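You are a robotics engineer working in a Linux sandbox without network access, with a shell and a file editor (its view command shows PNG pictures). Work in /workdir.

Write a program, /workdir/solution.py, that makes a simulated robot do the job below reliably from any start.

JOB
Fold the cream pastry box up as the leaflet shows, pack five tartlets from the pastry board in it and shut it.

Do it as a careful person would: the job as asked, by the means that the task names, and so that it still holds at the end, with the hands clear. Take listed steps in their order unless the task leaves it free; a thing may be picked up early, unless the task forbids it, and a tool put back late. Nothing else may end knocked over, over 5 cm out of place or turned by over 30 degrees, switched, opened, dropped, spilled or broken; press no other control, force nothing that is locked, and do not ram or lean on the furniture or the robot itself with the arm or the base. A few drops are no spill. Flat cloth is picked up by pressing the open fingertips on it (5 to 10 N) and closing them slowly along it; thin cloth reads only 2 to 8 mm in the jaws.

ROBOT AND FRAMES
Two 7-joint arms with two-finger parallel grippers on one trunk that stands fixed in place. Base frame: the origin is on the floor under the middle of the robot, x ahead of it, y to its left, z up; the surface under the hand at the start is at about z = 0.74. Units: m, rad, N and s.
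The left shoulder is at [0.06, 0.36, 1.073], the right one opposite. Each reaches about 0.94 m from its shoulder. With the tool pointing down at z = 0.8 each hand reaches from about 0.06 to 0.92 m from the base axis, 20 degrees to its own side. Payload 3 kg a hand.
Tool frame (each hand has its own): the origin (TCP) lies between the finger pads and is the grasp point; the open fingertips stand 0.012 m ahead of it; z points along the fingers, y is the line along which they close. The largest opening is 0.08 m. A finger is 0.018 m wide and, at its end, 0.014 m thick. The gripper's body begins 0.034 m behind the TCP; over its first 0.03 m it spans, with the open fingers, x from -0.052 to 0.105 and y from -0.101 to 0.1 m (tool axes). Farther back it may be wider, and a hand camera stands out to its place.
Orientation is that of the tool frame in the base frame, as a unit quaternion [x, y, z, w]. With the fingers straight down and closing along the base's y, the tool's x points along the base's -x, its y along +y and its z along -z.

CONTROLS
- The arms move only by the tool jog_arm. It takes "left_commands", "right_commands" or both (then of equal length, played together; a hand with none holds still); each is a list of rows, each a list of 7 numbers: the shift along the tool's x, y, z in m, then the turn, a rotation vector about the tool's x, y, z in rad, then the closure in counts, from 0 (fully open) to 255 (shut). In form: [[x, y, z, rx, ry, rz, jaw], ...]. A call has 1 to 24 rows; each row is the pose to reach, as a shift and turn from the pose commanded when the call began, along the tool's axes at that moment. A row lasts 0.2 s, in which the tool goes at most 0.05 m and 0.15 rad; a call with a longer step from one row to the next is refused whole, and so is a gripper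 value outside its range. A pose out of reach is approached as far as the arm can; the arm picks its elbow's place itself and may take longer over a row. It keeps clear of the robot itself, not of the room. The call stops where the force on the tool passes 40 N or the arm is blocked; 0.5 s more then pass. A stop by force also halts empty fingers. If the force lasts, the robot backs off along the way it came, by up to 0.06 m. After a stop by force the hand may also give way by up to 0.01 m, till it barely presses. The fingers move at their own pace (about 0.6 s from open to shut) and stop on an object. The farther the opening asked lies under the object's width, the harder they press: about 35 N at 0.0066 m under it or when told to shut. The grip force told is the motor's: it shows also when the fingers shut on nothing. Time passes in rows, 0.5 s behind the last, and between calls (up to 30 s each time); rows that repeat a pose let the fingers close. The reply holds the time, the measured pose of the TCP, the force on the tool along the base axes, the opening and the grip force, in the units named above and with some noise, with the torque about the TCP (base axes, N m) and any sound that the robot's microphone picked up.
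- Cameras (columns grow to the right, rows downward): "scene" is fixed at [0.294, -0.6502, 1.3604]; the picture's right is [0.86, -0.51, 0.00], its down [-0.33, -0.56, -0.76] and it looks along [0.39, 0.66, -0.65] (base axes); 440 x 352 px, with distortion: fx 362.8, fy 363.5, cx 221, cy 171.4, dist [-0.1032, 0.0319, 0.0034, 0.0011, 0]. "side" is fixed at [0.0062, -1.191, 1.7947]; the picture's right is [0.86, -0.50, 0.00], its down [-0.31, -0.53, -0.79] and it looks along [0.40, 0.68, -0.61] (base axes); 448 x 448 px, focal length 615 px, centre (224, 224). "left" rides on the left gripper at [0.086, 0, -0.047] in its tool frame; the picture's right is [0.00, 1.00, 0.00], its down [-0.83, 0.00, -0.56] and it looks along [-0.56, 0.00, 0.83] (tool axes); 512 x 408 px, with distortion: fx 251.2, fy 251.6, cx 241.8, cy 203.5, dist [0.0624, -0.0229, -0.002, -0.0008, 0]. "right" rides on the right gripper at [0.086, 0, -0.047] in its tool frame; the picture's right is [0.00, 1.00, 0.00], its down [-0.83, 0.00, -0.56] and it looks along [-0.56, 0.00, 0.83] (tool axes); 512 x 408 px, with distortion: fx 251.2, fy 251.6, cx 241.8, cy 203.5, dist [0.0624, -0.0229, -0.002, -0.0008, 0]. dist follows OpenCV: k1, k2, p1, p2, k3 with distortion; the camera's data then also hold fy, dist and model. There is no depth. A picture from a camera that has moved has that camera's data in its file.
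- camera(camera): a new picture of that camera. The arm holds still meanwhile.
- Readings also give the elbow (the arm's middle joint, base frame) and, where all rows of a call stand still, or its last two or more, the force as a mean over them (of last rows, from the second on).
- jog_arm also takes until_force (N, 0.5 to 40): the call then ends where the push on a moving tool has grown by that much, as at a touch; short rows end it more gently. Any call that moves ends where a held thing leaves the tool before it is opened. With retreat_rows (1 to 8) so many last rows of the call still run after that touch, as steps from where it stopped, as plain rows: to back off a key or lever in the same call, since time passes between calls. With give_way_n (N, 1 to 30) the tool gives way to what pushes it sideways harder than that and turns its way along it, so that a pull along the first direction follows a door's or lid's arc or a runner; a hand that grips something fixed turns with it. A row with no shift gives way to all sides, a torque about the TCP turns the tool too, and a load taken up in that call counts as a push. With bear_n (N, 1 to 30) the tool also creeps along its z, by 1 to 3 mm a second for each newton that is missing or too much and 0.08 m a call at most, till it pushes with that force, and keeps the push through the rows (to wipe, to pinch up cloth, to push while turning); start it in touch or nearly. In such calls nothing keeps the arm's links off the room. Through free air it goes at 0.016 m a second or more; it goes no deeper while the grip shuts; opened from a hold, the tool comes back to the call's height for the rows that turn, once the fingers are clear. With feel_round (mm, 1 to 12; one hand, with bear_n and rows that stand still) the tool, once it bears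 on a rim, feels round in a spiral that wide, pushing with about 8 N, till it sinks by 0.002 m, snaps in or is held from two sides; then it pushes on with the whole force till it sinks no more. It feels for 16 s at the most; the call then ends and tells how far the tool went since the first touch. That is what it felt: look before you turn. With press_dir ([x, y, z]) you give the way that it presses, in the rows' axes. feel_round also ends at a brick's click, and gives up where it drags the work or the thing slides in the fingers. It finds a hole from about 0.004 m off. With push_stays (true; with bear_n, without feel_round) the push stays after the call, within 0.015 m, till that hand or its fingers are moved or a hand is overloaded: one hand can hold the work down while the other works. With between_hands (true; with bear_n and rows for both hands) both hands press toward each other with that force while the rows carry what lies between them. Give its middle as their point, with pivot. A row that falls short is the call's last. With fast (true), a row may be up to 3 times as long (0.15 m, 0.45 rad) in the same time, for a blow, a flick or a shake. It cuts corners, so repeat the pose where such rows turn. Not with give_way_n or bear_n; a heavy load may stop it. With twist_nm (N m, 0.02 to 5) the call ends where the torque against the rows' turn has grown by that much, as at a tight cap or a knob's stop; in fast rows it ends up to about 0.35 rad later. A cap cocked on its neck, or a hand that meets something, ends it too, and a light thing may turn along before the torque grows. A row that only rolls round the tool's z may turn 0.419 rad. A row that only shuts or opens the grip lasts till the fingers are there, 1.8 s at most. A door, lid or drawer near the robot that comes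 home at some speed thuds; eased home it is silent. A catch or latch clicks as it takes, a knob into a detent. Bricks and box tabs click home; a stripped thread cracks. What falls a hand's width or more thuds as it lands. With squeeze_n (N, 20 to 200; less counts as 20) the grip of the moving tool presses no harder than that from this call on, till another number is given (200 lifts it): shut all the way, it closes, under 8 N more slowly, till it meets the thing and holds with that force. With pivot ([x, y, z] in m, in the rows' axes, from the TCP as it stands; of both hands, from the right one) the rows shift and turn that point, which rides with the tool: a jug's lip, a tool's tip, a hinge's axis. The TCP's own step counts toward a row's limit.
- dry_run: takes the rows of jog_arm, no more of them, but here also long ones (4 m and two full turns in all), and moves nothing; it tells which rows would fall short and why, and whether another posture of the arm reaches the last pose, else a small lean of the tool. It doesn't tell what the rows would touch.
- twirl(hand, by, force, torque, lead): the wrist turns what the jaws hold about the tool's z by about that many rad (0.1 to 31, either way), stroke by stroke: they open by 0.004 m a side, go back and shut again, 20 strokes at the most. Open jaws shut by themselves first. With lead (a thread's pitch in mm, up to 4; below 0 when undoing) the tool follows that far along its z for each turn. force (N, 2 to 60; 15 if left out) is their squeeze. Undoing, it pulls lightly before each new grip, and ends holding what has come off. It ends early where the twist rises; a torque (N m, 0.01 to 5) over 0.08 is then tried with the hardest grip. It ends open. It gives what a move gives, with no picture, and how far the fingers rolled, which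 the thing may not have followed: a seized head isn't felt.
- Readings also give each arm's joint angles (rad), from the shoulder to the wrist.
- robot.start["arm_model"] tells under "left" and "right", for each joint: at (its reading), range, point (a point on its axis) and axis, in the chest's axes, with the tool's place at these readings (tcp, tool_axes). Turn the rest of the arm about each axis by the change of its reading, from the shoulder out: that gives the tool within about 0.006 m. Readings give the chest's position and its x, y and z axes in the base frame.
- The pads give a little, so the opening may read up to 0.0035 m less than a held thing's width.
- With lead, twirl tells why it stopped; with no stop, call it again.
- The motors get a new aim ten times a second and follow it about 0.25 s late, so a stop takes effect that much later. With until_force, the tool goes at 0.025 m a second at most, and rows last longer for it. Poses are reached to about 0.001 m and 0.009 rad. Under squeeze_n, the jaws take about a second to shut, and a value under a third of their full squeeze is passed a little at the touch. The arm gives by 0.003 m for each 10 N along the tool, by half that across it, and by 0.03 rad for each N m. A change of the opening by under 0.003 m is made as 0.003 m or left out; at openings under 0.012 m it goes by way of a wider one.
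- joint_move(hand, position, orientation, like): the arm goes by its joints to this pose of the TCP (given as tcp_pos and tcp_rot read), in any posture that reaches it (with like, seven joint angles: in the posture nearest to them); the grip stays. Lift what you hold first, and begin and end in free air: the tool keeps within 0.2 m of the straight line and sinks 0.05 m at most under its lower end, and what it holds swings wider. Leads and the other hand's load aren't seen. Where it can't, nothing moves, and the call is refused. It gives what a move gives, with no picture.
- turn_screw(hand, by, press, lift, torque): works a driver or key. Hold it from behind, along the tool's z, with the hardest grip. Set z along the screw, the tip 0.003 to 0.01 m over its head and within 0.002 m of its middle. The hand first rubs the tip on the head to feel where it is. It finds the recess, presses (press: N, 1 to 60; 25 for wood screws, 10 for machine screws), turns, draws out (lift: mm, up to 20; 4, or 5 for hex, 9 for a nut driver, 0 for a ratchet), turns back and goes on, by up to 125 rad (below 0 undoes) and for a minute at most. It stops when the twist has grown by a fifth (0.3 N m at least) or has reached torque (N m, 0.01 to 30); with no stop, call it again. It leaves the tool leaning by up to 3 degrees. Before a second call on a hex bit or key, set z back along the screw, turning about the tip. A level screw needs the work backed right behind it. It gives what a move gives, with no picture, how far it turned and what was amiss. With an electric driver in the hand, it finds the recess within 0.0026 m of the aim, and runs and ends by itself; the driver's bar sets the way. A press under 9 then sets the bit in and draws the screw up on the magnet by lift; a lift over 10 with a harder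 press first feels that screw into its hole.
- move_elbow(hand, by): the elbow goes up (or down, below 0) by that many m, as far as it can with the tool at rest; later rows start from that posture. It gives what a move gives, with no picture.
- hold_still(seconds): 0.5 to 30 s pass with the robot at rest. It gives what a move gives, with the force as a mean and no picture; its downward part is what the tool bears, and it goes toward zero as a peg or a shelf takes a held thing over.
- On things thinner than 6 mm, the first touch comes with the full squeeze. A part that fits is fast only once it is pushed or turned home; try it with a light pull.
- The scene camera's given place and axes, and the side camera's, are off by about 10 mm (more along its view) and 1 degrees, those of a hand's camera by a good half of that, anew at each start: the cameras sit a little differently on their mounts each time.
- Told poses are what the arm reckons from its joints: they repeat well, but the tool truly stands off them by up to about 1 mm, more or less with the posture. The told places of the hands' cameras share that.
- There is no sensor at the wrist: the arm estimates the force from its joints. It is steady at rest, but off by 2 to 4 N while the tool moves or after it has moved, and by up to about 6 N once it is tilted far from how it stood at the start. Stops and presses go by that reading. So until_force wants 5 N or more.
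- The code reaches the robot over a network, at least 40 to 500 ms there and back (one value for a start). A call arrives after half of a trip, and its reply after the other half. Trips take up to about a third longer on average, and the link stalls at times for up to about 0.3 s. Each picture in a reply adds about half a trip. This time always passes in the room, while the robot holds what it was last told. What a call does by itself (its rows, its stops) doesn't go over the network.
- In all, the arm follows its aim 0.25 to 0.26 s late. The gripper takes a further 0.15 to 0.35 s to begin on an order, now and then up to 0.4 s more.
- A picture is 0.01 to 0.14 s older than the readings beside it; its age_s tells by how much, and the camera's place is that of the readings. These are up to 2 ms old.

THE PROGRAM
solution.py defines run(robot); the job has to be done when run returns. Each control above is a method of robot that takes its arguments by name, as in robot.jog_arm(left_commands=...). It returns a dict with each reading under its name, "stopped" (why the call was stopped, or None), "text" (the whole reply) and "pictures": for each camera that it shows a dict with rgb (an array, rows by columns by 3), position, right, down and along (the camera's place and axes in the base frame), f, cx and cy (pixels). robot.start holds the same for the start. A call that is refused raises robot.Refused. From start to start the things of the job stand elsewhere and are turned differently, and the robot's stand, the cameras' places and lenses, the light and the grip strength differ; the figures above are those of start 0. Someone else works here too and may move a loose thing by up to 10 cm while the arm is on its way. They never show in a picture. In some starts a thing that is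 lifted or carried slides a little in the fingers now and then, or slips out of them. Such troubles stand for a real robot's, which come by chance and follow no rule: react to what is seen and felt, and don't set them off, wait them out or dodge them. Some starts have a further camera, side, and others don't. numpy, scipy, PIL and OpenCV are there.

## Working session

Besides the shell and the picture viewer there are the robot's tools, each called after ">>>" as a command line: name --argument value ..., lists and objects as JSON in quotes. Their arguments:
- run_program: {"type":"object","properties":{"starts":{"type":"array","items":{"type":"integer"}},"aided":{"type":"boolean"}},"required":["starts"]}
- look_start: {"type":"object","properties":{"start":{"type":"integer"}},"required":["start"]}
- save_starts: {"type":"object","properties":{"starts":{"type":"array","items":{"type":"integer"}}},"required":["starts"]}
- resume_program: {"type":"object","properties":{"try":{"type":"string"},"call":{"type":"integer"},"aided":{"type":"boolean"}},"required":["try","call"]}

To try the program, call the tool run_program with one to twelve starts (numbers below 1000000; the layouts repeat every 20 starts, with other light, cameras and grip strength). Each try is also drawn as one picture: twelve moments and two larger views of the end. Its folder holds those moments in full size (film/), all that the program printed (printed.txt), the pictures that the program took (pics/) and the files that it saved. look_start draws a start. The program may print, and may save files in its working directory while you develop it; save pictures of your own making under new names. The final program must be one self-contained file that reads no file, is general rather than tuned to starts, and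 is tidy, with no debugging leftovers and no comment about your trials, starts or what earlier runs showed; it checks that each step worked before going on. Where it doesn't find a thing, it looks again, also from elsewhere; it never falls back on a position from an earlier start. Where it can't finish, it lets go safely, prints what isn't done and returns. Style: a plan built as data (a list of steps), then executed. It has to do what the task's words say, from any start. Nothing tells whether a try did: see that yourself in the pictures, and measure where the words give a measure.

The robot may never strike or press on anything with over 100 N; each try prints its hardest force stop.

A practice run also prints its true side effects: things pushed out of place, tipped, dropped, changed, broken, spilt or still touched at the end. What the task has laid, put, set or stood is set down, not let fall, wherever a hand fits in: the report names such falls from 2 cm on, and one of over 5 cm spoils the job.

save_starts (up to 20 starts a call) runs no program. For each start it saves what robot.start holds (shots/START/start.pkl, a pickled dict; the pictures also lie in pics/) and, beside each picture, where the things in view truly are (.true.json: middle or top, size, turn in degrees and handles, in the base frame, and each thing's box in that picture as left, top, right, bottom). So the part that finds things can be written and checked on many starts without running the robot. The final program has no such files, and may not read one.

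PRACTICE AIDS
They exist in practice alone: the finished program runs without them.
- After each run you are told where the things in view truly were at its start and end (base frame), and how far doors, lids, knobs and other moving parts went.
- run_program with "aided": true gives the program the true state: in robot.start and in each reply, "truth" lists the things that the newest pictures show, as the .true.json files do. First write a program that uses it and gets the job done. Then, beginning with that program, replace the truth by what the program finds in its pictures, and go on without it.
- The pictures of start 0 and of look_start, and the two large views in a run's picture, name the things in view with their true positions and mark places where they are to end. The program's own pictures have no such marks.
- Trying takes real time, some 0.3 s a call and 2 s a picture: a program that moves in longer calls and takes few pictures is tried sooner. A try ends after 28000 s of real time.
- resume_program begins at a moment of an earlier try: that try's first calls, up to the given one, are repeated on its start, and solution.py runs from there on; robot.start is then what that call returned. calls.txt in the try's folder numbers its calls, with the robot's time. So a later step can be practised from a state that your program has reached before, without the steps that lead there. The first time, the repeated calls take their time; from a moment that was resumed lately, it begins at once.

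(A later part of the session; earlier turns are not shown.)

```bash
cd /workdir; awk '/^== 19/,/^== 20/' runs/056_start26/log.txt | cut -c1-220; awk '/^== 26/,0' runs/056_start26/log.txt | cut -c1-260 | head -50; cat vt.py
```

```text
== 19 fold the flap in (after call 279)
#280 576s fold_on_lid:5 l r |
#281 579s fold_on_lid:6 r |(586 -83 180)
#282 582s fold_on_lid:7 l e[-0.7  1.3  8.5] F[ 3 -2 15] |(584 -83 181 t5) flap=20
#283 585s fold_on_lid:8 r F[-2  7 -2] |(575 -77 184 t9) lid=3 flap=86
#284 589s fold_on_lid:9 still |
#285 591s fold_on_lid:10 r |(575 -78 184 t9) flap=48
#286 593s fold_on_lid:11 l |(577 -78 183) lid=5
#287 596s carry_out:10 l r |(576 -78 183)
  look d=(-0.6 0.1 0.4) s=0.76/588 FFE=84/90 WT=94/86 flap=48/48
-- 19 ok attempts=1 flap=48
== 20 move the tray wholly onto the table (after call 289)
== 26 shut the lid (after call 411)
#412 803s bring_lid_over:14 l r |
#413 805s bring_lid_over:15 l e[-0.3  0.4  7.4] F[ 0  0 17] |
#414 808s bring_lid_over:16 r |(622 -86 180)
#415 812s bring_lid_over:17 r | lid=24
#416 815s bring_lid_over:20 r | lid=42
#417 817s bring_lid_over:22 l |(622 -85 180)
#418 820s bring_lid_over:23 r |(622 -84 180) lid=64
#419 825s straddle_hinge:6 r e[-9.3  2.9 15.4] F[-13   1  33] |(609 -100 174 t3) FBE=89 BW=87 lid=88 flap=42 FW=88
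#420 827s straddle_hinge:7 l |
  look d=(-11.0 58.0 0.2) s=0.46/89 NS=78/90 FS=81/90 NFE=102/90 FBE=85/89 FW=82/89 WT=99/86 BW=99/87 lid=66/88 NW=99/91 FW=103/88
#422 830s straddle_hinge:9 r e[-8.1  3.3 13.7] F[-12   1  30] |(593 -93 170 t29) lid=89 flap=28
#423 831s tuck_flap:6 l | flap=27
#424 834s tuck_flap:7 l F[-1 -4  3] |(593 -92 170 t29)
#425 836s tuck_flap:11 l e[ 0.3 -2.3  2.4] F[ 0 -8  8] r e[-7.1  2.  13.2] F[-9  0 29] |(592 -92 170 t27) flap=22
#426 837s tuck_flap:11 l e[ 0.2 -4.1  3.3] F[  3 -11   9] r e[-6.8  0.9 13.5] F[-6 -1 29] |(592 -93 170 t25)
#427 838s tuck_flap:11 l e[-0.  -5.2  3.3] F[  3 -13  10] r e[-7.   0.9 13.9] F[-5  1 31] |(592 -95 170 t23)
#428 838s tuck_flap:11 l e[-0.8 -4.3  1.7] F[ -1 -10   5] r e[-6.7  1.5 14. ] F[-7  1 29] |(588 -97 172 t22)
#429 839s tuck_flap:11 l e[-1.4 -4.6  1.2] F[  0 -11   4] r e[-6.8  1.  14.2] F[-7  2 30] |(588 -98 172 t20)
#430 840s tuck_flap:11 l e[-1.  -3.9  1.4] F[-1 -9  4] r e[-6.5  0.2 14.4] F[-5  0 29] |(588 -99 172 t19)
#431 841s tuck_flap:11 l e[-0.4 -3.2  1.4] F[-1 -7  3] r e[-6.2 -1.  14.4] F[-3 -3 28] |(588 -99 172 t17) flap=21
#432 844s tuck_flap:13 l |(587 -100 172 t16)
#433 845s tuck_flap:15 r e[-6.  -2.8 14.3] F[-4 -4 28] |(587 -100 172 t14)
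#434 846s tuck_flap:15 r e[-6.2 -4.3 14.5] F[-6 -7 29] |(587 -100 172 t11)
#435 846s tuck_flap:15 r e[-5.6 -4.3 14.2] F[-4 -8 29] |(586 -102 172 t9) flap=19
#436 847s tuck_flap:15 r e[-5.5 -4.8 14. ] F[-3 -8 27] |(585 -104 172 t6)
#437 848s tuck_flap:15 r e[-4.6 -4.9 13.3] F[-4 -7 27] |(584 -106 172 t4)
#438 855s tuck_flap:16 still |(584 -108 172 t3) flap=21
#439 858s tuck_flap:17 r |(581 -114 171) lid=58 flap=35 NW=88
#440 863s tuck_flap:19 still |
#441 866s carry_out:10 l r | BW=52 lid=55
  look d=(-2.0 -0.1 0.6) s=0.59/168 FFE=85/90 FBE=98/89 WT=92/86 BW=87/52 lid=91/55 flap=48/36 NW=97/88
!! shut the lid: the back wall rests at 52 degrees, the lid rests at 55 degrees
#444 869s carry_out:5 l r |
  look d=(-0.8 -0.5 0.5) s=0.72/241 FFE=96/90 FBE=81/89 WT=97/86 BW=50/52 lid=56/55
#447 874s bring_lid_over:14 l r |
#448 875s bring_lid_over:15 l e[0.1 0.1 7.3] F[ 4 -2 18] |
#449 879s bring_lid_over:16 r F[-1  5  0] |
#450 883s bring_lid_over:17 r |
#451 885s bring_lid_over:20 r e[-5.2 21.3 19.1] F[-1  5  2] |(586 -109 172) lid=62 stops so far: 1, the hardest at 49 N stopped in row 11 (right hand): the force on the tool passed its limit at 49 N (the readings are from after the stop); the commanded pose is
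!! shut the lid: stopped in row 11 (right hand): the force on the tool passed its limit at 49 N (the readings are from after the stop); the commanded pose is now the measured one
#452 887s let_go:2 still | stops so far: 1, the hardest at 49 N
#453 888s let_go:11 l F[ 1 -3  4] r | stops so far: 1, the hardest at 49 N
#454 890s let_go:11 l r | lid=57 stops so far: 1, the hardest at 49 N
#455 892s let_go:11 l r | lid=55 stops so far: 1, the hardest at 49 N
#456 895s carry_out:5 l r | stops so far: 1, the hardest at 49 N
  look d=(-1.6 -1.1 0.4) s=0.66/233 NFE=85/90 NBE=83/89 WT=96/86 BW=50/52 lid=6/55
#459 898s bring_lid_over:14 l r | stops so far: 1, the hardest at 49 N
#460 900s bring_lid_over:15 l e[-0.  -0.2  7. ] F[ 4 -3 19] | FBE=92 stops so far: 1, the hardest at 49 N
#461 904s bring_lid_over:16 r | stops so far: 1, the hardest at 49 N
"""offline helpers for the vision tests"""
import json,glob,time,sys

for f in ('a_base','b_box','c_see','d_table'): exec(open(f'src/{f}.py').read())
from tools import load
np.set_printoptions(suppress=True,precision=2,linewidth=170)
FLAT={'':(0,0),'right side':(96.5,0),'left side':(-96.5,0),'back wall':(0,74),'front wall':(0,-74),'lid':(0,122),'wall top':(0,-122),'inner wall':(0,-129),'lid flap':(0,260),
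 'right lid wing':(92,191),'left lid wing':(-92,191)}
def myname(n): return n.replace('cream pastry box','').strip().replace('right','near').replace('left','far').replace('lid wing','wing').replace('lid flap','flap')
def truebox(truth):
    parts={t['name'].replace('cream pastry box','').strip():t for t in truth if t['name'].startswith('cream')}
    P=[];Q=[]
    for n,q in list(FLAT.items())[:9]:
        if n not in parts: continue
        p=parts[n].get('pivot',parts[n].get('centre'))
        if p[2]<0.7435: P.append(p[:2]);Q.append(q)
    P=np.array(P)*1000;Q=np.array(Q,float); yaw=parts['']['yaw'] if '' in parts else None
    if len(P)>3 or yaw is None:
        p=P-P.mean(0);q=Q-Q.mean(0); y=np.degrees(np.arctan2((q[:,0]*p[:,1]-q[:,1]*p[:,0]).sum(),(p*q).sum()))
        yaw=y if yaw is None else yaw+np.clip(wrap(y-yaw),-.5,.5)
    o=P.mean(0)-turn(Z,yaw)[:2,:2]@Q.mean(0); b=Box(*o,yaw%360,740.)
    for n,t in parts.items():
        if myname(n) in b.folds: b.folds[myname(n)]=t['now']
    return b
CAM=np.array([86,0,-47.]); CAMR=np.array([[0,1,0],[-0.828,0,-0.561],[-0.561,0,0.828]]).T
def own(pic,gap=80):
    C=np.column_stack([pic['right'],pic['down'],pic['along']]); R=C@CAMR.T
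    return hand_balls(1000*np.array(pic['position'])-R@CAM,R,gap)
def draw(view,box,k=2,panels=NAMES):
    im=np.clip(view.rgb,0,255).astype(np.uint8); im[~view.clear]//=2
    im=cv2.resize(im,None,fx=k,fy=k,interpolation=cv2.INTER_CUBIC)
    e=Edges(view,box,panels).in_view()
    if len(e.panel):
        st=view.steps(e.pixels(),e.normal,np.array([-1,0,1])).max(1)/EDGE
        for p,s in zip(e.pixels(),st): cv2.circle(im,tuple(np.rint(((p+.5)*k-.5)*16).astype(int).tolist()),14,(0,255,0) if s>.7 else (255,255,0) if s>.35 else (255,0,0),-1,cv2.LINE_AA,4)
    return im
def sheet(ims,cols=2,fn='tmp/a.png'):
    while len(ims)%cols: ims=ims+[ims[0]*0]
    cv2.imwrite(fn,np.vstack([np.hstack(ims[i:i+cols]) for i in range(0,len(ims),cols)])[...,::-1])
def diff(a,b): return np.array([a.x-b.x,a.y-b.y,wrap(a.yaw-b.yaw)])
```

View /workdir/runs/056_start26/film.png

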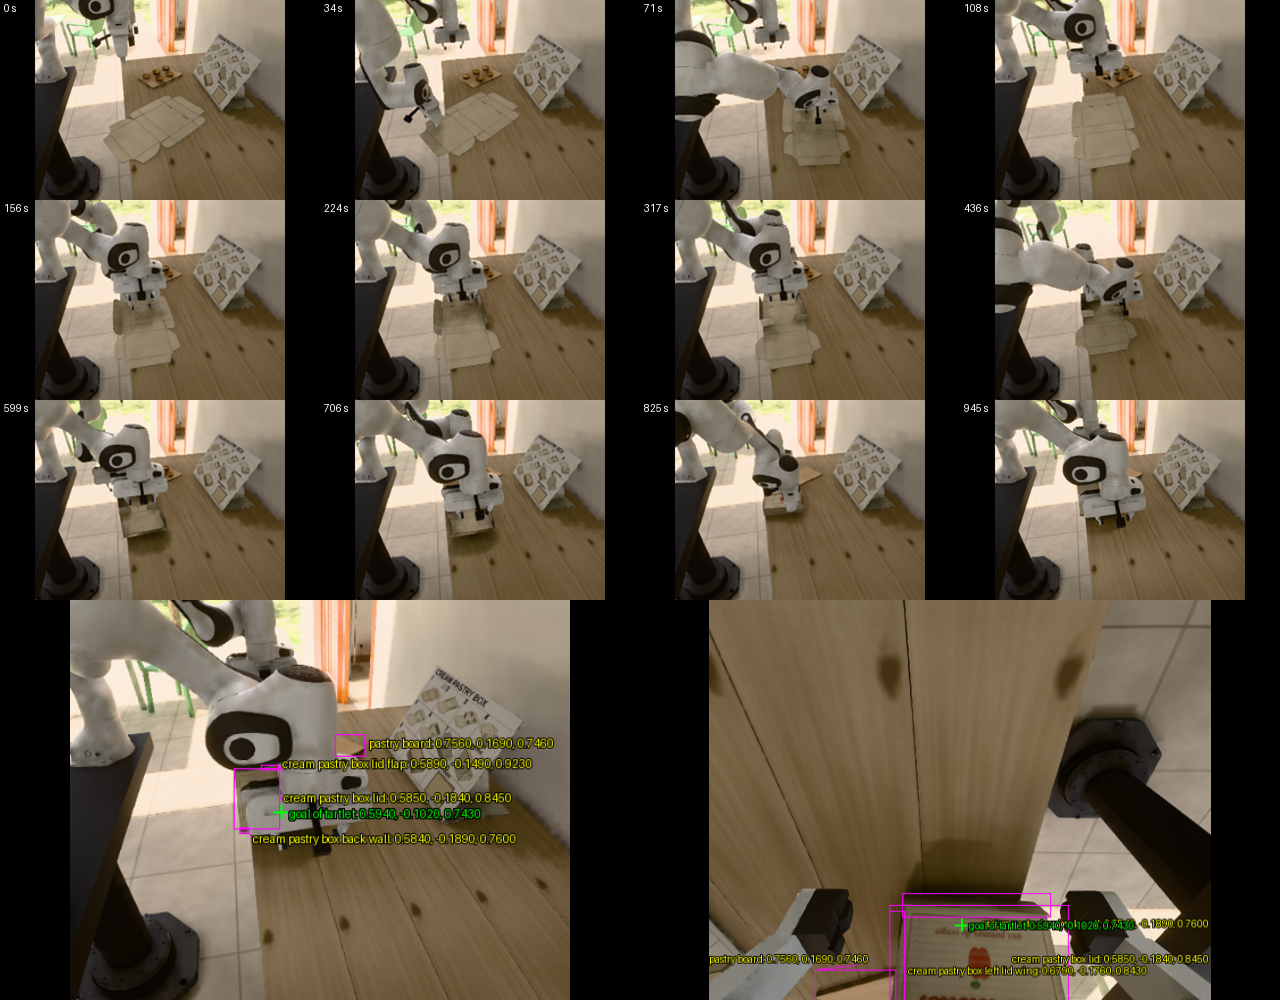

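```bash
cd /workdir; grep -n "def " ops.py | tail -20; sed -n '/def close_lid/,$p' ops.py; cat mt.py; cat runs/053_start0/printed.txt | cut -c1-200 | tail -60
```

```text
182:    def carry(s,goal,yaw=180):
185:    def behind(s,y,z,lean=28,x=0):
188:    def on_lid(s,b,k,r,off=1.5):
191:    def lid_up(s,L,k0=0,top=40):
202:    def lid_back(s):
208:    def hold_lid(s,x,y,z): return s.pose((x,y,z),X,-Y,80,22)
209:    def wing(s,sx,end=162):
220:    def flap(s,end=100):
229:    def on_flap(s,k,f,d):
233:    def wall_top(s,z,y=0,l=48): return s.pose((0,y-70.5+8.7*cosd(l),z),X,-Y,80,l)
234:    def close_lid(s,k0=7):
244:    def straddle(s,k,y=78,z=38,x=0):
248:    def tuck_flap(s,f0=52,d=28,l=40,Y1=-58.5,dy=0,dz=0):
262:    def shut(s): s.close_lid(); s.tuck_flap()
263:    def ears(s):
269:    def click(s):
274:    def tray(s): grip=s.front_up(); s.tuck(grip); s.squeeze(); s.click()
275:    def lid(s):
280:    def tartlets(s):
283:    def pack(s):
    def close_lid(s,k0=7):
        A=s.A; h='right'; s.look(); f=np.array([sind(32),cosd(32)]); x=-18
        edge=lambda b,e:s.behind(*(s.on_lid(b-k0*0.75,k0,139.5)-f*e),32,x)
        at=lambda k,r:s.behind(*(s.on_lid(90,k,r)+(0,np.clip((k-62)/3.6,0,7.8))),28,x)
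        s.move('to lid',left=s.wall_top(60),right=s.behind(325,60,32,x)); A.via('left',[s.wall_top(44)],step=0.003,tag='hold')
        A.via(h,[s.behind(320,16,32,x),edge(9,14)],step=0.01,tag='under')
        A.via(h,[edge(b,16-(b-9)/12) for b in range(13,59,5)]+[s.behind(*s.on_lid(b-k0*0.75,k0,124),30,x) for b in range(66,91,6)],step=0.02,tag='lid up')
        A.via(h,[at(k,r) for k,r in((10,118),(17,115),(24,114),(30,114),(34,116),(38,117),(42,118))],step=0.012,tag='lid over')
        A.via('left',[s.wall_top(54),s.wall_top(58,-20),s.wall_top(75,-80)],step=0.012,tag='leave')
        A.via(h,[at(k,r) for k,r in((46,118),(50,118),(56,116),(61,114),(64,112))],step=0.006,tag='wings in')
    def straddle(s,k,y=78,z=38,x=0):
        """one fingertip behind the back wall, the other on the lid with its crease at k"""
        t=90-k+np.degrees(np.arcsin(((49.5-z)*sind(k)+1.5+(74-y)*cosd(k))/80))
        return s.pose((x,y,z),Y,X,80,0,-t,pad=1)
    def tuck_flap(s,f0=52,d=28,l=40,Y1=-58.5,dy=0,dz=0):
        A=s.A; s.look()
        at=lambda p:s.pose((18,p[0]-8.7*cosd(l)+dy,p[1]-17*sind(l)+dz),X,-Y,80,l)
        on=lambda k,a,d=d:at(s.on_flap(k,a-k,d)+(2,0))
        n=np.array([0,cosd(63),sind(63)]); flat=s.straddle(63,*s.on_lid(90,63,-14))
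        spin=lambda a,r:s.turned(flat,(0,*s.on_lid(90,63,26)),n,a,(-18*a/90,*(s.on_lid(90,63,r)-s.on_lid(90,63,26))))
        A.via('right',[spin(a,26+a*0.9) for a in range(90,-1,-10)]+[s.straddle(63,88,38),s.straddle(63)],step=0.012,tag='straddle')
        A.via('left',[at(s.on_flap(63,f0,d)+(-45,10)),at(s.on_flap(63,f0,d)+(-10,8))]+[on(63.5,a) for a in(118,130,142,154,160)],step=0.009,tag='on flap')
        for k,y,z in((66,Y1-1,79),(68,Y1-0.5,74),(70,Y1,69),(72,Y1,66),(74,Y1,65),(76,Y1,65),(78,Y1-1,65)):
            A.play({'left':A.line('left',[at((y,z))],0.003),'right':A.line('right',[s.straddle(k)],0.003)},f'down{k}')
        A.via('left',[at((-75,70)),at((-120,90))],step=0.008,tag='free')
        for k in(81,84,87,90,92): A.via('right',[s.straddle(k)],step=0.004,tag=f'home{k}')
        s.dwell(6)
        A.via('right',[s.straddle(85),s.straddle(70),s.straddle(60,90,60),s.pose((0,130,150),Y,X,80,0,-20,pad=1)],step=0.01,tag='off'); s.dwell(8)
    def shut(s): s.close_lid(); s.tuck_flap()
    def ears(s):
        s.ear('right',1,1); s.ear('right',-1,1)
        s.move(left=s.pose((0,-150,120),X,-Y,80,0),right=s.pose((0,135,120),X,Y,80,10)); s.look()
        s.hold('right',(0,110),X,Y,80,15,press=7)
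        s.ear('left',1,-1,152); s.ear('left',-1,-1,152,lean=8)
        s.lift('right'); s.move(right=s.pose((0,36,100),X,Y,80,2),left=s.pose((0,-160,120),X,-Y,80,0))
    def click(s):
        A=s.A; at=lambda g,r:s.pose((-96.5,45,1.5+r),-X,Y,g,20,0)
        A.via('right',[at(30,27)]*3+[at(30,80),s.pose((-60,200,120),X,Y,80,10)],step=0.02,tag='let go'); s.look()
        at=lambda z:s.pose((0,-69,z),X,-Y,80,0)
        s.move(left=at(58)); A.via('left',[at(42)],step=0.002,tag='press'); A.via('left',[at(60),at(100)],step=0.01,tag='off')
    def tray(s): grip=s.front_up(); s.tuck(grip); s.squeeze(); s.click()
    def lid(s):
        s.take_side(); s.carry((0.59,-0.10)); s.lid_up(178); s.lid_back(); s.free_side()
        for sx in(-1,1): s.look(); s.wing(sx)
        s.look(); s.flap()

    def tartlets(s):
        T=[np.array(t['centre']) for t in s.A.r.camera(camera='left')['truth']+s.A.r.camera(camera='side')['truth'] if t['name']=='tartlet']
        return sorted([t for t in T if t[2]>0.757],key=lambda t:np.linalg.norm(t[:2]-(0.06,0.36)))
    def pack(s):
        A=s.A; h='left'; s.look(); Rv=frame(-Z,x=[0,1,0])
        s.move(left=(np.array([0.60,0.18,0.93]),Rv,0),right=s.behind(340,110,20))
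        for x,y in((41,37),(-41,37),(41,-33),(-41,-33),(0,2)):
            t=s.tartlets()[0]; v=np.array([*(t[:2]-(0.06,0.36)),0]); n=np.linalg.norm(v); v/=n; lean=np.clip((n-0.78)/0.003,0,30)
            R=frame(-Z*cosd(lean)+v*sind(lean),x=v) if lean else Rv
            p=np.array([*t[:2],0.752+0.017+0.005*sind(lean)]); j=lambda g:jawof(g/1000)
            s.move('to tartlet',left=(p+Z*0.03,R,j(66))); A.via(h,[(p,R,j(66))],step=0.015,tag='down')
            A.play({h:[(p,R,j(g)) for g in(54,49,45,45,45)]},'grip'); log('grip force',A.last['left_gripper_force'])
            q,Q,_=s.pose((x,y,3+5+1+25*sind(lean)),X,-Y,45) if x else s.pose((x,y,9+25*sind(lean)),Y,X,45)
            s.move('to box',left=(q+Z*0.05,Q,j(45))); A.via(h,[(q+Z*0.01,),(q+Z*0.003,),(q,)],step=0.012,tag='lower')
            A.via(h,[(q,Q,j(52))]*4+[(q+Z*0.02,),(q+Z*0.11,)],step=0.025,tag='let go')
            s.look()
        log([t['centre'] for t in s.A.r.camera(camera='left')['truth'] if t['name']=='tartlet'])
"""mt.py first last [snap|X=..,Y=..,E=..]: run steps of the plan on my own model (looks replaced by truth)"""
import sys,glob,os
src=''.join(open(f).read() for f in sorted(glob.glob('src/*.py')))
CHEAT,LAST,STATE=0,99,None
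exec(src+open('dev.py').read())
def log(*a): _print(' '.join(map(str,a))[:260])
from sim import Sim
import kin
first,last=int(sys.argv[1]),int(sys.argv[2]); arg=sys.argv[3] if len(sys.argv)>3 else ''
o={k:float(v) for k,v in(a.split('=') for a in (sys.argv[4] if 'pkl' in arg and len(sys.argv)>4 else arg).split(',') if '=' in a)}
E=o.get('E',415)
robot=Sim((o.get('X',530)/1000,o.get('Y',-203)/1000),o.get('A',180),edge=E/1000,snap=arg if 'pkl' in arg else None,keep=o.get('K',0.65))
P=Proxy(robot); job=P.job=Job(P); job.edge=E; job.box=P.true.copy(); by=o.get('B',0); job.board=np.array([[500,by,752],[800,by,752],[800,by+160,752],[500,by+160,752.]])
ERR=np.array([o.get('dx',0),o.get('dy',0),o.get('da',0)])
def look(self,hands,changed=()):
    T=P.true; d=T.axes@[*ERR[:2],0]; self.box=Box(T.x+d[0],T.y+d[1],T.yaw+ERR[2],740.+o.get('dz',0),T.folds); return [None]
Job.look=look; Job.picture=lambda s,h:None; Job.measure_room=lambda s:None; adjust_mounts=lambda v,b:True; report=lambda *a:None; job.arms.clicks=2
if 'pkl' in arg: job.arms.aim={h:Pose(robot.cmd[h][0]*1000,robot.cmd[h][1],max(0,2000*robot.jaw[h])) for h in HANDS}
else:
    for h in HANDS: job.arms.elbow_out(h,job.parked(h))
look(job,0)
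if os.environ.get('X'): exec(open(os.environ['X']).read())
for i in range(first,last+1):
    if PLAN[i].action in(Job.pack,Job.feel_table): continue
    step=PLAN[i]._replace(tries=int(o.get('T',1))); PLAN[i]=step
    ok=job.carry_out(step); robot.save(f'tmp/{os.environ.get("N","m")}{i+1}.pkl')
robot.sheet('tmp/a.png',eye=(0.35,-0.35,0.25))
```

```bash
cd /workdir; cat sim.py; ls tmp/*.pkl | head -50
```

```text
"""My own rough model of the card blank and two floating hands, with the robot's API."""
import numpy as np, mujoco, pickle, cv2
from scipy.spatial.transform import Rotation as Rot
import kin
T=1.5
def sx(poly,s): return [(s*x,y) for x,y in poly]
PAN={}  # name: parent, pivot, axis, polygons, crease length
def R_(x0,x1,y0,y1): return [(x0,y0),(x1,y0),(x1,y1),(x0,y1)]
PAN['box']=(None,(0,0),None,[R_(-96.5,96.5,-65.3,74),R_(-96.5,96.5,-74,-69.7),R_(-96.5,-72,-69.7,-65.3),R_(72,96.5,-69.7,-65.3),R_(-35,35,-69.7,-65.3)],0)
for s,n in((1,'right'),(-1,'left')):
    PAN[n+' side']=('box',(s*96.5,0),(0,-s,0),[sx(R_(96.5,144.5,-71,71),s)],142)
    PAN[n+' front ear']=(n+' side',(s*121,-71),(-1,0,0),[sx([(99.5,-71),(99.5,-130),(133,-130),(143,-112),(143,-71)],s)],44)
    PAN[n+' back ear']=(n+' side',(s*121,71),(1,0,0),[sx([(99.5,71),(99.5,125.5),(133,125.5),(143,107),(143,71)],s)],44)
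PAN['front wall']=('box',(0,-74),(-1,0,0),[R_(-98,98,-122,-74)],193)
PAN['wall top']=('front wall',(0,-122),(-1,0,0),[R_(-94,94,-129,-122)],188)
PAN['inner wall']=('wall top',(0,-129),(-1,0,0),[[(-94,-129),(94,-129),(89,-175),(-89,-175)],R_(37,70,-177.3,-175),R_(-70,-37,-177.3,-175)],188)
PAN['back wall']=('box',(0,74),(1,0,0),[R_(-96.5,96.5,74,122)],193)
PAN['lid']=('back wall',(0,122),(1,0,0),[R_(-92,92,122,260)],184)
PAN['lid flap']=('lid',(0,260),(1,0,0),[[(-86,260),(86,260),(75,300),(-75,300)]],172)
for s,n in((1,'right'),(-1,'left')):
    PAN[n+' lid wing']=('lid',(s*92,191),(0,-s,0),[sx([(92,128),(105,134),(117,146),(132,173),(132,238),(92,252)],s)],125)
def f(v): return ' '.join(f'{a:.6f}' for a in np.ravel(v))
def build(mu_pad=1.0,edge=0.40):
    assets=[]
    def body(n):
        par,piv,ax,polys,L=PAN[n]; piv=np.array(piv,float)
        pp=np.array(PAN[par][1]) if par else 0
        s=f'<body name="{n}" pos="{f([*((piv-pp)/1000),0])}">'+(f'<joint name="{n}" axis="{f(ax)}" damping="{L*4e-5}" armature="2e-5" frictionloss="{L*7e-5}"/>' if par else '<freejoint name="box"/>')
        for i,p in enumerate(polys):
            p=np.array(p,float)-piv; com='class="card"'
            if len(p)==4 and len(set(p[:,0]))==2 and len(set(p[:,1]))==2:
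                s+=f'<geom name="{n}.{i}" {com} type="box" pos="{f([*p.mean(0)/1000,0])}" size="{f([*np.ptp(p,axis=0)/2000,T/1000])}"/>'
            else:
                assets.append(f'<mesh name="{n}{i}" vertex="{f([[x/1000,y/1000,z/1000] for x,y in p for z in(-T,T)])}"/>'); s+=f'<geom name="{n}.{i}" {com} type="mesh" mesh="{n}{i}"/>'
        return s+''.join(body(c) for c in PAN if PAN[c][0]==n)+'</body>'
    blank=body('box')
    v=[]
    for s in(1,-1):
        for y in(1,14): v+=[(s*6.7,y,12.1),(s*8.1,y,11.7),(s*8.7,y,10.3)]
        v+=[(s*10.5,26,-25),(s*10.5,26,-36),(s*10.5,11,-25),(s*10.5,11,-36),(s*8.7,8,-7)]
    assets.append(f'<mesh name="fin" vertex="{f(np.array(v)/1000)}"/>')
    v=[(sx_*x,sy*y,z) for sx_ in(1,-1) for sy in(1,-1) for x,y,z in((17,93,-34),(24,101,-42),(28,101,-70),(28,96,-110),(20,88,-122))]
    assets.append(f'<mesh name="hand" vertex="{f(np.array(v)/1000)}"/>')
    hands='';act=''
    for h in('left','right'):
        fin=''
        for k,q in(('a','1 0 0 0'),('b','0 0 0 1')):
            fin+=f'''<body name="{h}_{k}" quat="{q}" gravcomp="1"><inertial pos="0 0 0" mass="0.05" diaginertia="1e-5 1e-5 1e-5"/><joint name="{h}_{k}" type="slide" axis="0 1 0" range="0 0.04" armature="0.2" damping="60"/>
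            <geom name="{h} finger{k}" class="rob" type="mesh" mesh="fin" friction="{mu_pad}" rgba=".8 .8 .8 1"/><geom name="{h} pad{k}" class="pad" type="box" size=".0085 .004 .0085" pos="0 .0055 .0034"/>'''
            for i,(x,z,hz) in enumerate(((.0055,.009,.003),(-.0055,.009,.003),(.0055,-.0021,.0035),(-.0055,-.0021,.0035))):
                fin+=f'<geom name="{h} pad{k}{i}" class="pad" type="box" size=".003 .002 {hz}" pos="{x} .002 {z}"/>'
            fin+='</body>'
        hands+=f'''<body name="{h}_ref" mocap="true"><site name="{h}_ref"/></body><body name="{h}" gravcomp="1"><joint name="{h}" type="free"/><inertial pos="0 0 0" mass="2" diaginertia=".02 .02 .02"/><site name="{h}"/>
        <geom name="{h} body" class="rob" type="mesh" mesh="hand"/><geom name="{h} block" class="rob" type="box" pos="-.039 0 -.058" size=".013 .017 .017" rgba=".15 .15 .15 1"/>
        <geom name="{h} cam" class="rob" type="box" pos=".089 0 -.064" size=".013 .014 .013" euler="0 -34 0" rgba=".15 .15 .15 1"/><geom name="{h} stalk" class="rob" type="capsule" fromto=".08 0 -.07 .028 0 -.09" size=".006" rgba=".15 .15 .15 1"/>
        <geom name="{h} wrist" class="rob" type="cylinder" pos="0 0 -.18" size=".045 .07"/>{fin}</body>'''
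        for i in range(6):
            g=np.eye(6)[i]; act+=f'<position site="{h}" refsite="{h}_ref" gear="{f(g)}" kp="{2500 if i<3 else 33}" kv="{130 if i<3 else 1.5}"/>'
    for h in('left','right'): act+=f'<position name="{h}_j" joint="{h}_a" kp="10000" forcerange="-70 70"/>'
    eq=''.join(f'<joint joint1="{h}_a" joint2="{h}_b" solref="0.003 1" solimp="0.99 0.999 0.001"/>' for h in('left','right'))
    ex=''.join(f'<exclude body1="{h}_a" body2="{h}_b"/>' for h in('left','right'))
    return f'''<mujoco><option timestep="0.001" integrator="implicitfast" cone="elliptic" impratio="10"/>
    <default><geom solref="0.005 1" solimp="0.97 0.999 0.0005"/><default class="card"><geom density="170" friction="0.5" rgba=".85 .75 .55 1"/></default><default class="rob"><geom friction="0.3" rgba=".9 .9 .95 1" mass="0"/></default><default class="pad"><geom friction="{mu_pad}" rgba=".2 .2 .2 1" mass="0"/></default></default>
    <asset>{''.join(assets)}</asset><worldbody><geom name="table" type="box" pos="{edge+.4} 0 .72" size=".4 .9 .02" friction="0.05" rgba=".45 .35 .25 1"/>{blank}{hands}</worldbody><equality>{eq}</equality><contact>{ex}</contact><actuator>{act}</actuator></mujoco>'''
class Refused(Exception): pass
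class Sim:
    Refused=Refused
    def __init__(s,xy=(0.60,-0.17),yaw=180,mu=1.0,tau=1.2,hard=0.0,keep=0.65,edge=0.4,snap=None,rests=None,fast=False):
        s.m=mujoco.MjModel.from_xml_string(build(mu,edge)); s.d=mujoco.MjData(s.m); m,d=s.m,s.d
        s.names=[n for n in PAN if n!='box']; s.jid=np.array([m.joint(n).id for n in s.names]); s.qa=m.jnt_qposadr[s.jid]
        s.ty=np.array([PAN[n][4]*tau/1000*{'lid flap':0.35}.get(n,1) for n in s.names]); s.keepf=keep; s.y0=np.radians(12)
        s.hi=np.full(len(s.names),s.y0); s.lo=-s.hi; s.rest=s.hi*0
        d.joint('box').qpos[:]=[*xy,0.7415,*Rot.from_euler('z',yaw,degrees=True).as_quat(scalar_first=True)]
        s.fast=fast; s.hard=hard
        sh=lambda n:''.join(w[0] for w in n.split()).upper() if ' ' in n else n
        for i,n in enumerate(s.names):
            v=(rests or {}); s.rest[i]=d.qpos[s.qa[i]]=np.radians(v.get(sh(n),v.get(sh(n)[1:],0)))
        s.hi=np.maximum(s.hi,s.rest/keep+s.y0)
        s.cmd={};s.q={};s.jaw={};s.jawnow={}
        for h,y in(('left',0.3),('right',-0.25)):
            s.cmd[h]=(np.array([0.55,y,1.02]),np.diag([-1.,1,-1])); s.jaw[h]=s.jawnow[h]=0.04
            d.joint(h).qpos[:]=[*s.cmd[h][0],0,0,1,0]; d.joint(h+'_a').qpos=d.joint(h+'_b').qpos=0.04
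            s.q[h]=kin.ik(h,*s.cmd[h])[0]
        s.film=[];s.touch={};s.warn=[]
        import os; m.body('box').mass[0]+=float(os.environ.get('LOAD',0))
        if snap:
            z=pickle.load(open(snap,'rb')); d.qpos[:]=z.pop('qpos'); d.time=z.pop('time'); s.__dict__.update(z)
        for h in s.cmd: s.aim(h,*s.cmd[h])
        s.steps(50); s.start=s.reply()
    def save(s,fn): pickle.dump(dict(qpos=s.d.qpos.copy(),time=s.d.time,hi=s.hi,lo=s.lo,rest=s.rest,cmd=s.cmd,q=s.q,jaw=s.jaw,jawnow=s.jawnow),open(fn,'wb'))
    def aim(s,h,p,R):
        i=s.m.body(h+'_ref').mocapid[0]; s.d.mocap_pos[i]=p; s.d.mocap_quat[i]=Rot.from_matrix(R).as_quat(scalar_first=True)
    def relax(s,dt):
        th=s.d.qpos[s.qa]; r=s.rest; y=s.y0
        goal=np.sign(th)*s.keepf*np.maximum(0,abs(th)-y); g=r.copy()
        up=th>r+y; dn=th<r-y
        g=np.where(up,np.maximum(r,np.where(th>0,goal,th-y)),np.where(dn,np.minimum(r,np.where(th<0,goal,th+y)),r))
        s.rest=r+(g-r)*(1-np.exp(-dt/2.0)); s.hi=np.maximum(s.hi,th); s.lo=np.minimum(s.lo,th)
        s.m.jnt_stiffness[s.jid]=s.ty/np.maximum(y,np.maximum(s.hi-s.rest,np.where(s.rest>0,0,s.rest-s.lo)))*(1+s.hard*np.maximum(0,abs(th)-y)); s.m.qpos_spring[s.qa]=s.rest
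    def steps(s,n,speed=1):
        m,d=s.m,s.d
        for _ in range(n//5):
            s.relax(0.005*speed)
            for k,h in enumerate(('left','right')):
                s.jawnow[h]+=np.clip(s.jaw[h]-s.jawnow[h],-0.00033,0.00033); d.ctrl[12+k]=s.jawnow[h]
            mujoco.mj_step(m,d,5)
    def contacts(s):
        m,d=s.m,s.d; F=np.zeros(6); acc={}
        for i in range(d.ncon):
            a,b=(m.geom(g).name.split('.')[0].rstrip('0123') for g in d.contact.geom[i])
            isr=lambda n:n.split()[-1] in('fingera','fingerb','pada','padb','body','block','cam','stalk','wrist')
            if isr(a) or isr(b):
                mujoco.mj_contactForce(m,d,i,F); k=f'{a}|{b}' if isr(a) else f'{b}|{a}'; acc[k]=acc.get(k,0)+F[0]
        for k,v in acc.items():
            if v>0.2: s.touch[k]=max(s.touch.get(k,0),v)
    def force(s,h):
        return (s.d.site(h).xpos-s.d.site(h+'_ref').xpos)*2500
    def jog_arm(s,left_commands=None,right_commands=None,**kw):
        rows={h:r for h,r in(('left',left_commands),('right',right_commands)) if r}
        base=dict(s.cmd); n=len(next(iter(rows.values()))); stopped=None; assert n<=24
        for i in range(n):
            seg={}
            for h,r in rows.items():
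                r=np.array(r[i]); p0,R0=s.cmd[h]; p=base[h][0]+base[h][1]@r[:3]; R=base[h][1]@Rot.from_rotvec(r[3:6]).as_matrix()
                rv=Rot.from_matrix(R0.T@R).as_rotvec()
                if np.linalg.norm(p-p0)>0.0501 or np.linalg.norm(rv)>0.1501: raise Refused(f'row {i}')
                seg[h]=(p0,p,R0,rv); s.cmd[h]=(p,R); s.jaw[h]=0.04*(1-r[6]/255) if r[6]<254.5 else -0.0055
                if s.fast: continue
                s.q[h],e=kin.ik(h,p,R,s.q[h],it=40)
                if e>0.002: s.warn.append(f'{h} REACH {e*1000:.0f} q={np.round(s.q[h],2)}')
                z,nm=kin.lowest(h,s.q[h])
                if z<0.76 and nm[:2] not in('ha','bl','ca'): s.warn.append(f'{h} LOW {nm} {z:.3f}')
            c=(1,) if s.fast else kin.clearance(s.q['left'],s.q['right'])
            if c[0]<0.008: s.warn.append(f'CLEAR {c[0]*1000:.0f} {c[1]} {c[2]}')
            for k in range(1,11):
                for h,(p0,p,R0,rv) in seg.items(): s.aim(h,p0+(p-p0)*k/10,R0@Rot.from_rotvec(rv*k/10).as_matrix())
                s.steps(20)
                if k%5==0: s.contacts()
            s.film.append(s.d.qpos.copy())
            for h in s.cmd:
                if np.linalg.norm(s.force(h))>40: s.warn.append(f'{h} FORCE {np.linalg.norm(s.force(h)):.0f} row {i}')
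        s.steps(500); s.contacts(); s.film.append(s.d.qpos.copy())
        return s.reply()
    def joint_move(s,hand,position,orientation,like):
        h=hand; s.cmd[h]=(np.array(position),Rot.from_quat(orientation).as_matrix()); s.q[h]=kin.ik(h,*s.cmd[h],like)[0]
        s.d.joint(h).qpos[:]=[*position,orientation[3],*orientation[:3]]; s.aim(h,*s.cmd[h]); s.steps(50); return s.reply()
    def hold_still(s,seconds): s.steps(600,seconds/0.6); return s.reply()
    def reply(s):
        d=s.d; r=dict(time_s=round(d.time,1),stopped=None,pictures={})
        for h in s.cmd:
            r[h+'_tcp_pos']=np.round(d.site(h).xpos,4).tolist(); r[h+'_tcp_rot']=Rot.from_matrix(d.site(h).xmat.reshape(3,3)).as_quat().tolist()
            r[h+'_ft_force']=r[h+'_mean force']=np.round(s.force(h),1).tolist(); r[h+'_finger_gap']=2*d.joint(h+'_a').qpos[0]; r[h+'_joint angles']=s.q[h].tolist(); r[h+'_gripper_force']=round(abs(d.actuator(h+'_j').force[0])/2,1)
        B=d.body('box').xmat.reshape(3,3)
        r['truth']=[dict(name='cream pastry box',centre=np.round(d.body('box').xpos,3).tolist(),yaw=round(float(np.degrees(np.arctan2(B[1,0],B[0,0]))),1),tilt=round(float(np.degrees(np.arccos(min(1,B[2,2]))))))]
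        r['truth']+=[dict(name='cream pastry box '+n,pivot=d.body(n).xpos.tolist(),centre=d.body(n).xipos.tolist(),now=float(np.degrees(d.qpos[a]))) for n,a in zip(s.names,s.qa)]
        w=s.warn; w=w if len(w)<3 else [w[0],f'..{len(w)}..',min(w,key=lambda t:int(t.split()[1]) if t.startswith('CLEAR') else 99),w[-1]]
        r['text']='\n'.join(w+['{'+', '.join(f"{k.replace('left ','L.',1) if k.startswith('left') else k.replace('right ','R.',1)} {v:.0f}" for k,v in s.touch.items())+'}']); s.warn=[]; s.touch={}
        return r
    def render(s,qpos=None,eye=(0.3,-0.25,0.3),at=None,W=320,H=240,fov=38):
        m=s.m; d=mujoco.MjData(m); d.qpos[:]=s.d.qpos if qpos is None else qpos; mujoco.mj_forward(m,d)
        b=d.body('box'); yaw=np.arctan2(b.xmat[3],b.xmat[0]); B=Rot.from_euler('z',yaw).as_matrix()
        at=b.xpos+B@np.array((0,0,0.04) if at is None else at); e=at+B@np.array(eye)
        z=(at-e)/np.linalg.norm(at-e); x=np.cross(z,[0,1e-3,1]); x/=np.linalg.norm(x); y=np.cross(z,x); fo=H/2/np.tan(np.radians(fov/2))
        U,V=np.meshgrid(np.arange(W)-W/2,np.arange(H)-H/2); D=z+U[...,None]/fo*x+V[...,None]/fo*y; n=W*H
        gid=np.zeros(n,np.int32); dist=np.zeros(n); nor=np.zeros(3*n)
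        mujoco.mj_multiRay(m,d,e,D.ravel(),None,1,-1,gid,dist,nor,n,5.0)
        N=nor.reshape(H,W,3); G=gid.reshape(H,W); sh=0.55+0.3*np.abs(N@z)+0.2*(N@np.array([0.3,0.5,0.8]))
        im=np.where(G[...,None]>=0,m.geom_rgba[G,:3]*sh[...,None],0.6)
        Bd=m.geom_bodyid[G]; im[1:][(Bd[1:]!=Bd[:-1])]*=0.5; im[:,1:][(Bd[:,1:]!=Bd[:,:-1])]*=0.5
        return (np.clip(im,0,1)*255).astype(np.uint8)
    def sheet(s,fn,n=12,cols=4,span=None,**kw):
        a,b=span or (0,len(s.film)); idx=np.linspace(a,b-1,n).astype(int)
        ims=[cv2.putText(s.render(s.film[i],**kw),str(i),(3,14),0,0.5,(255,255,255)) for i in idx]
        cv2.imwrite(fn,np.vstack([np.hstack(ims[i:i+cols]) for i in range(0,n,cols)])[...,::-1])
tmp/a10.pkl
tmp/a11.pkl
tmp/a12.pkl
tmp/a13.pkl
tmp/a14.pkl
tmp/a15.pkl
tmp/a16.pkl
tmp/a17.pkl
tmp/a18.pkl
tmp/a19.pkl
tmp/a20.pkl
tmp/a3.pkl
tmp/a4.pkl
tmp/a5.pkl
tmp/a6.pkl
tmp/a7.pkl
tmp/a8.pkl
tmp/a9.pkl
tmp/b10.pkl
tmp/b11.pkl
tmp/b12.pkl
tmp/b13.pkl
tmp/b14.pkl
tmp/b15.pkl
tmp/b16.pkl
tmp/b17.pkl
tmp/b18.pkl
tmp/b19.pkl
tmp/b20.pkl
tmp/b3.pkl
tmp/b4.pkl
tmp/b5.pkl
tmp/b6.pkl
tmp/b7.pkl
tmp/b8.pkl
tmp/b9.pkl
tmp/ears.pkl
tmp/front.pkl
tmp/frontup.pkl
tmp/lidup.pkl
tmp/rolled.pkl
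tmp/shut.pkl
tmp/sides.pkl
tmp/tray.pkl
tmp/tucked.pkl
tmp/wings.pkl
```

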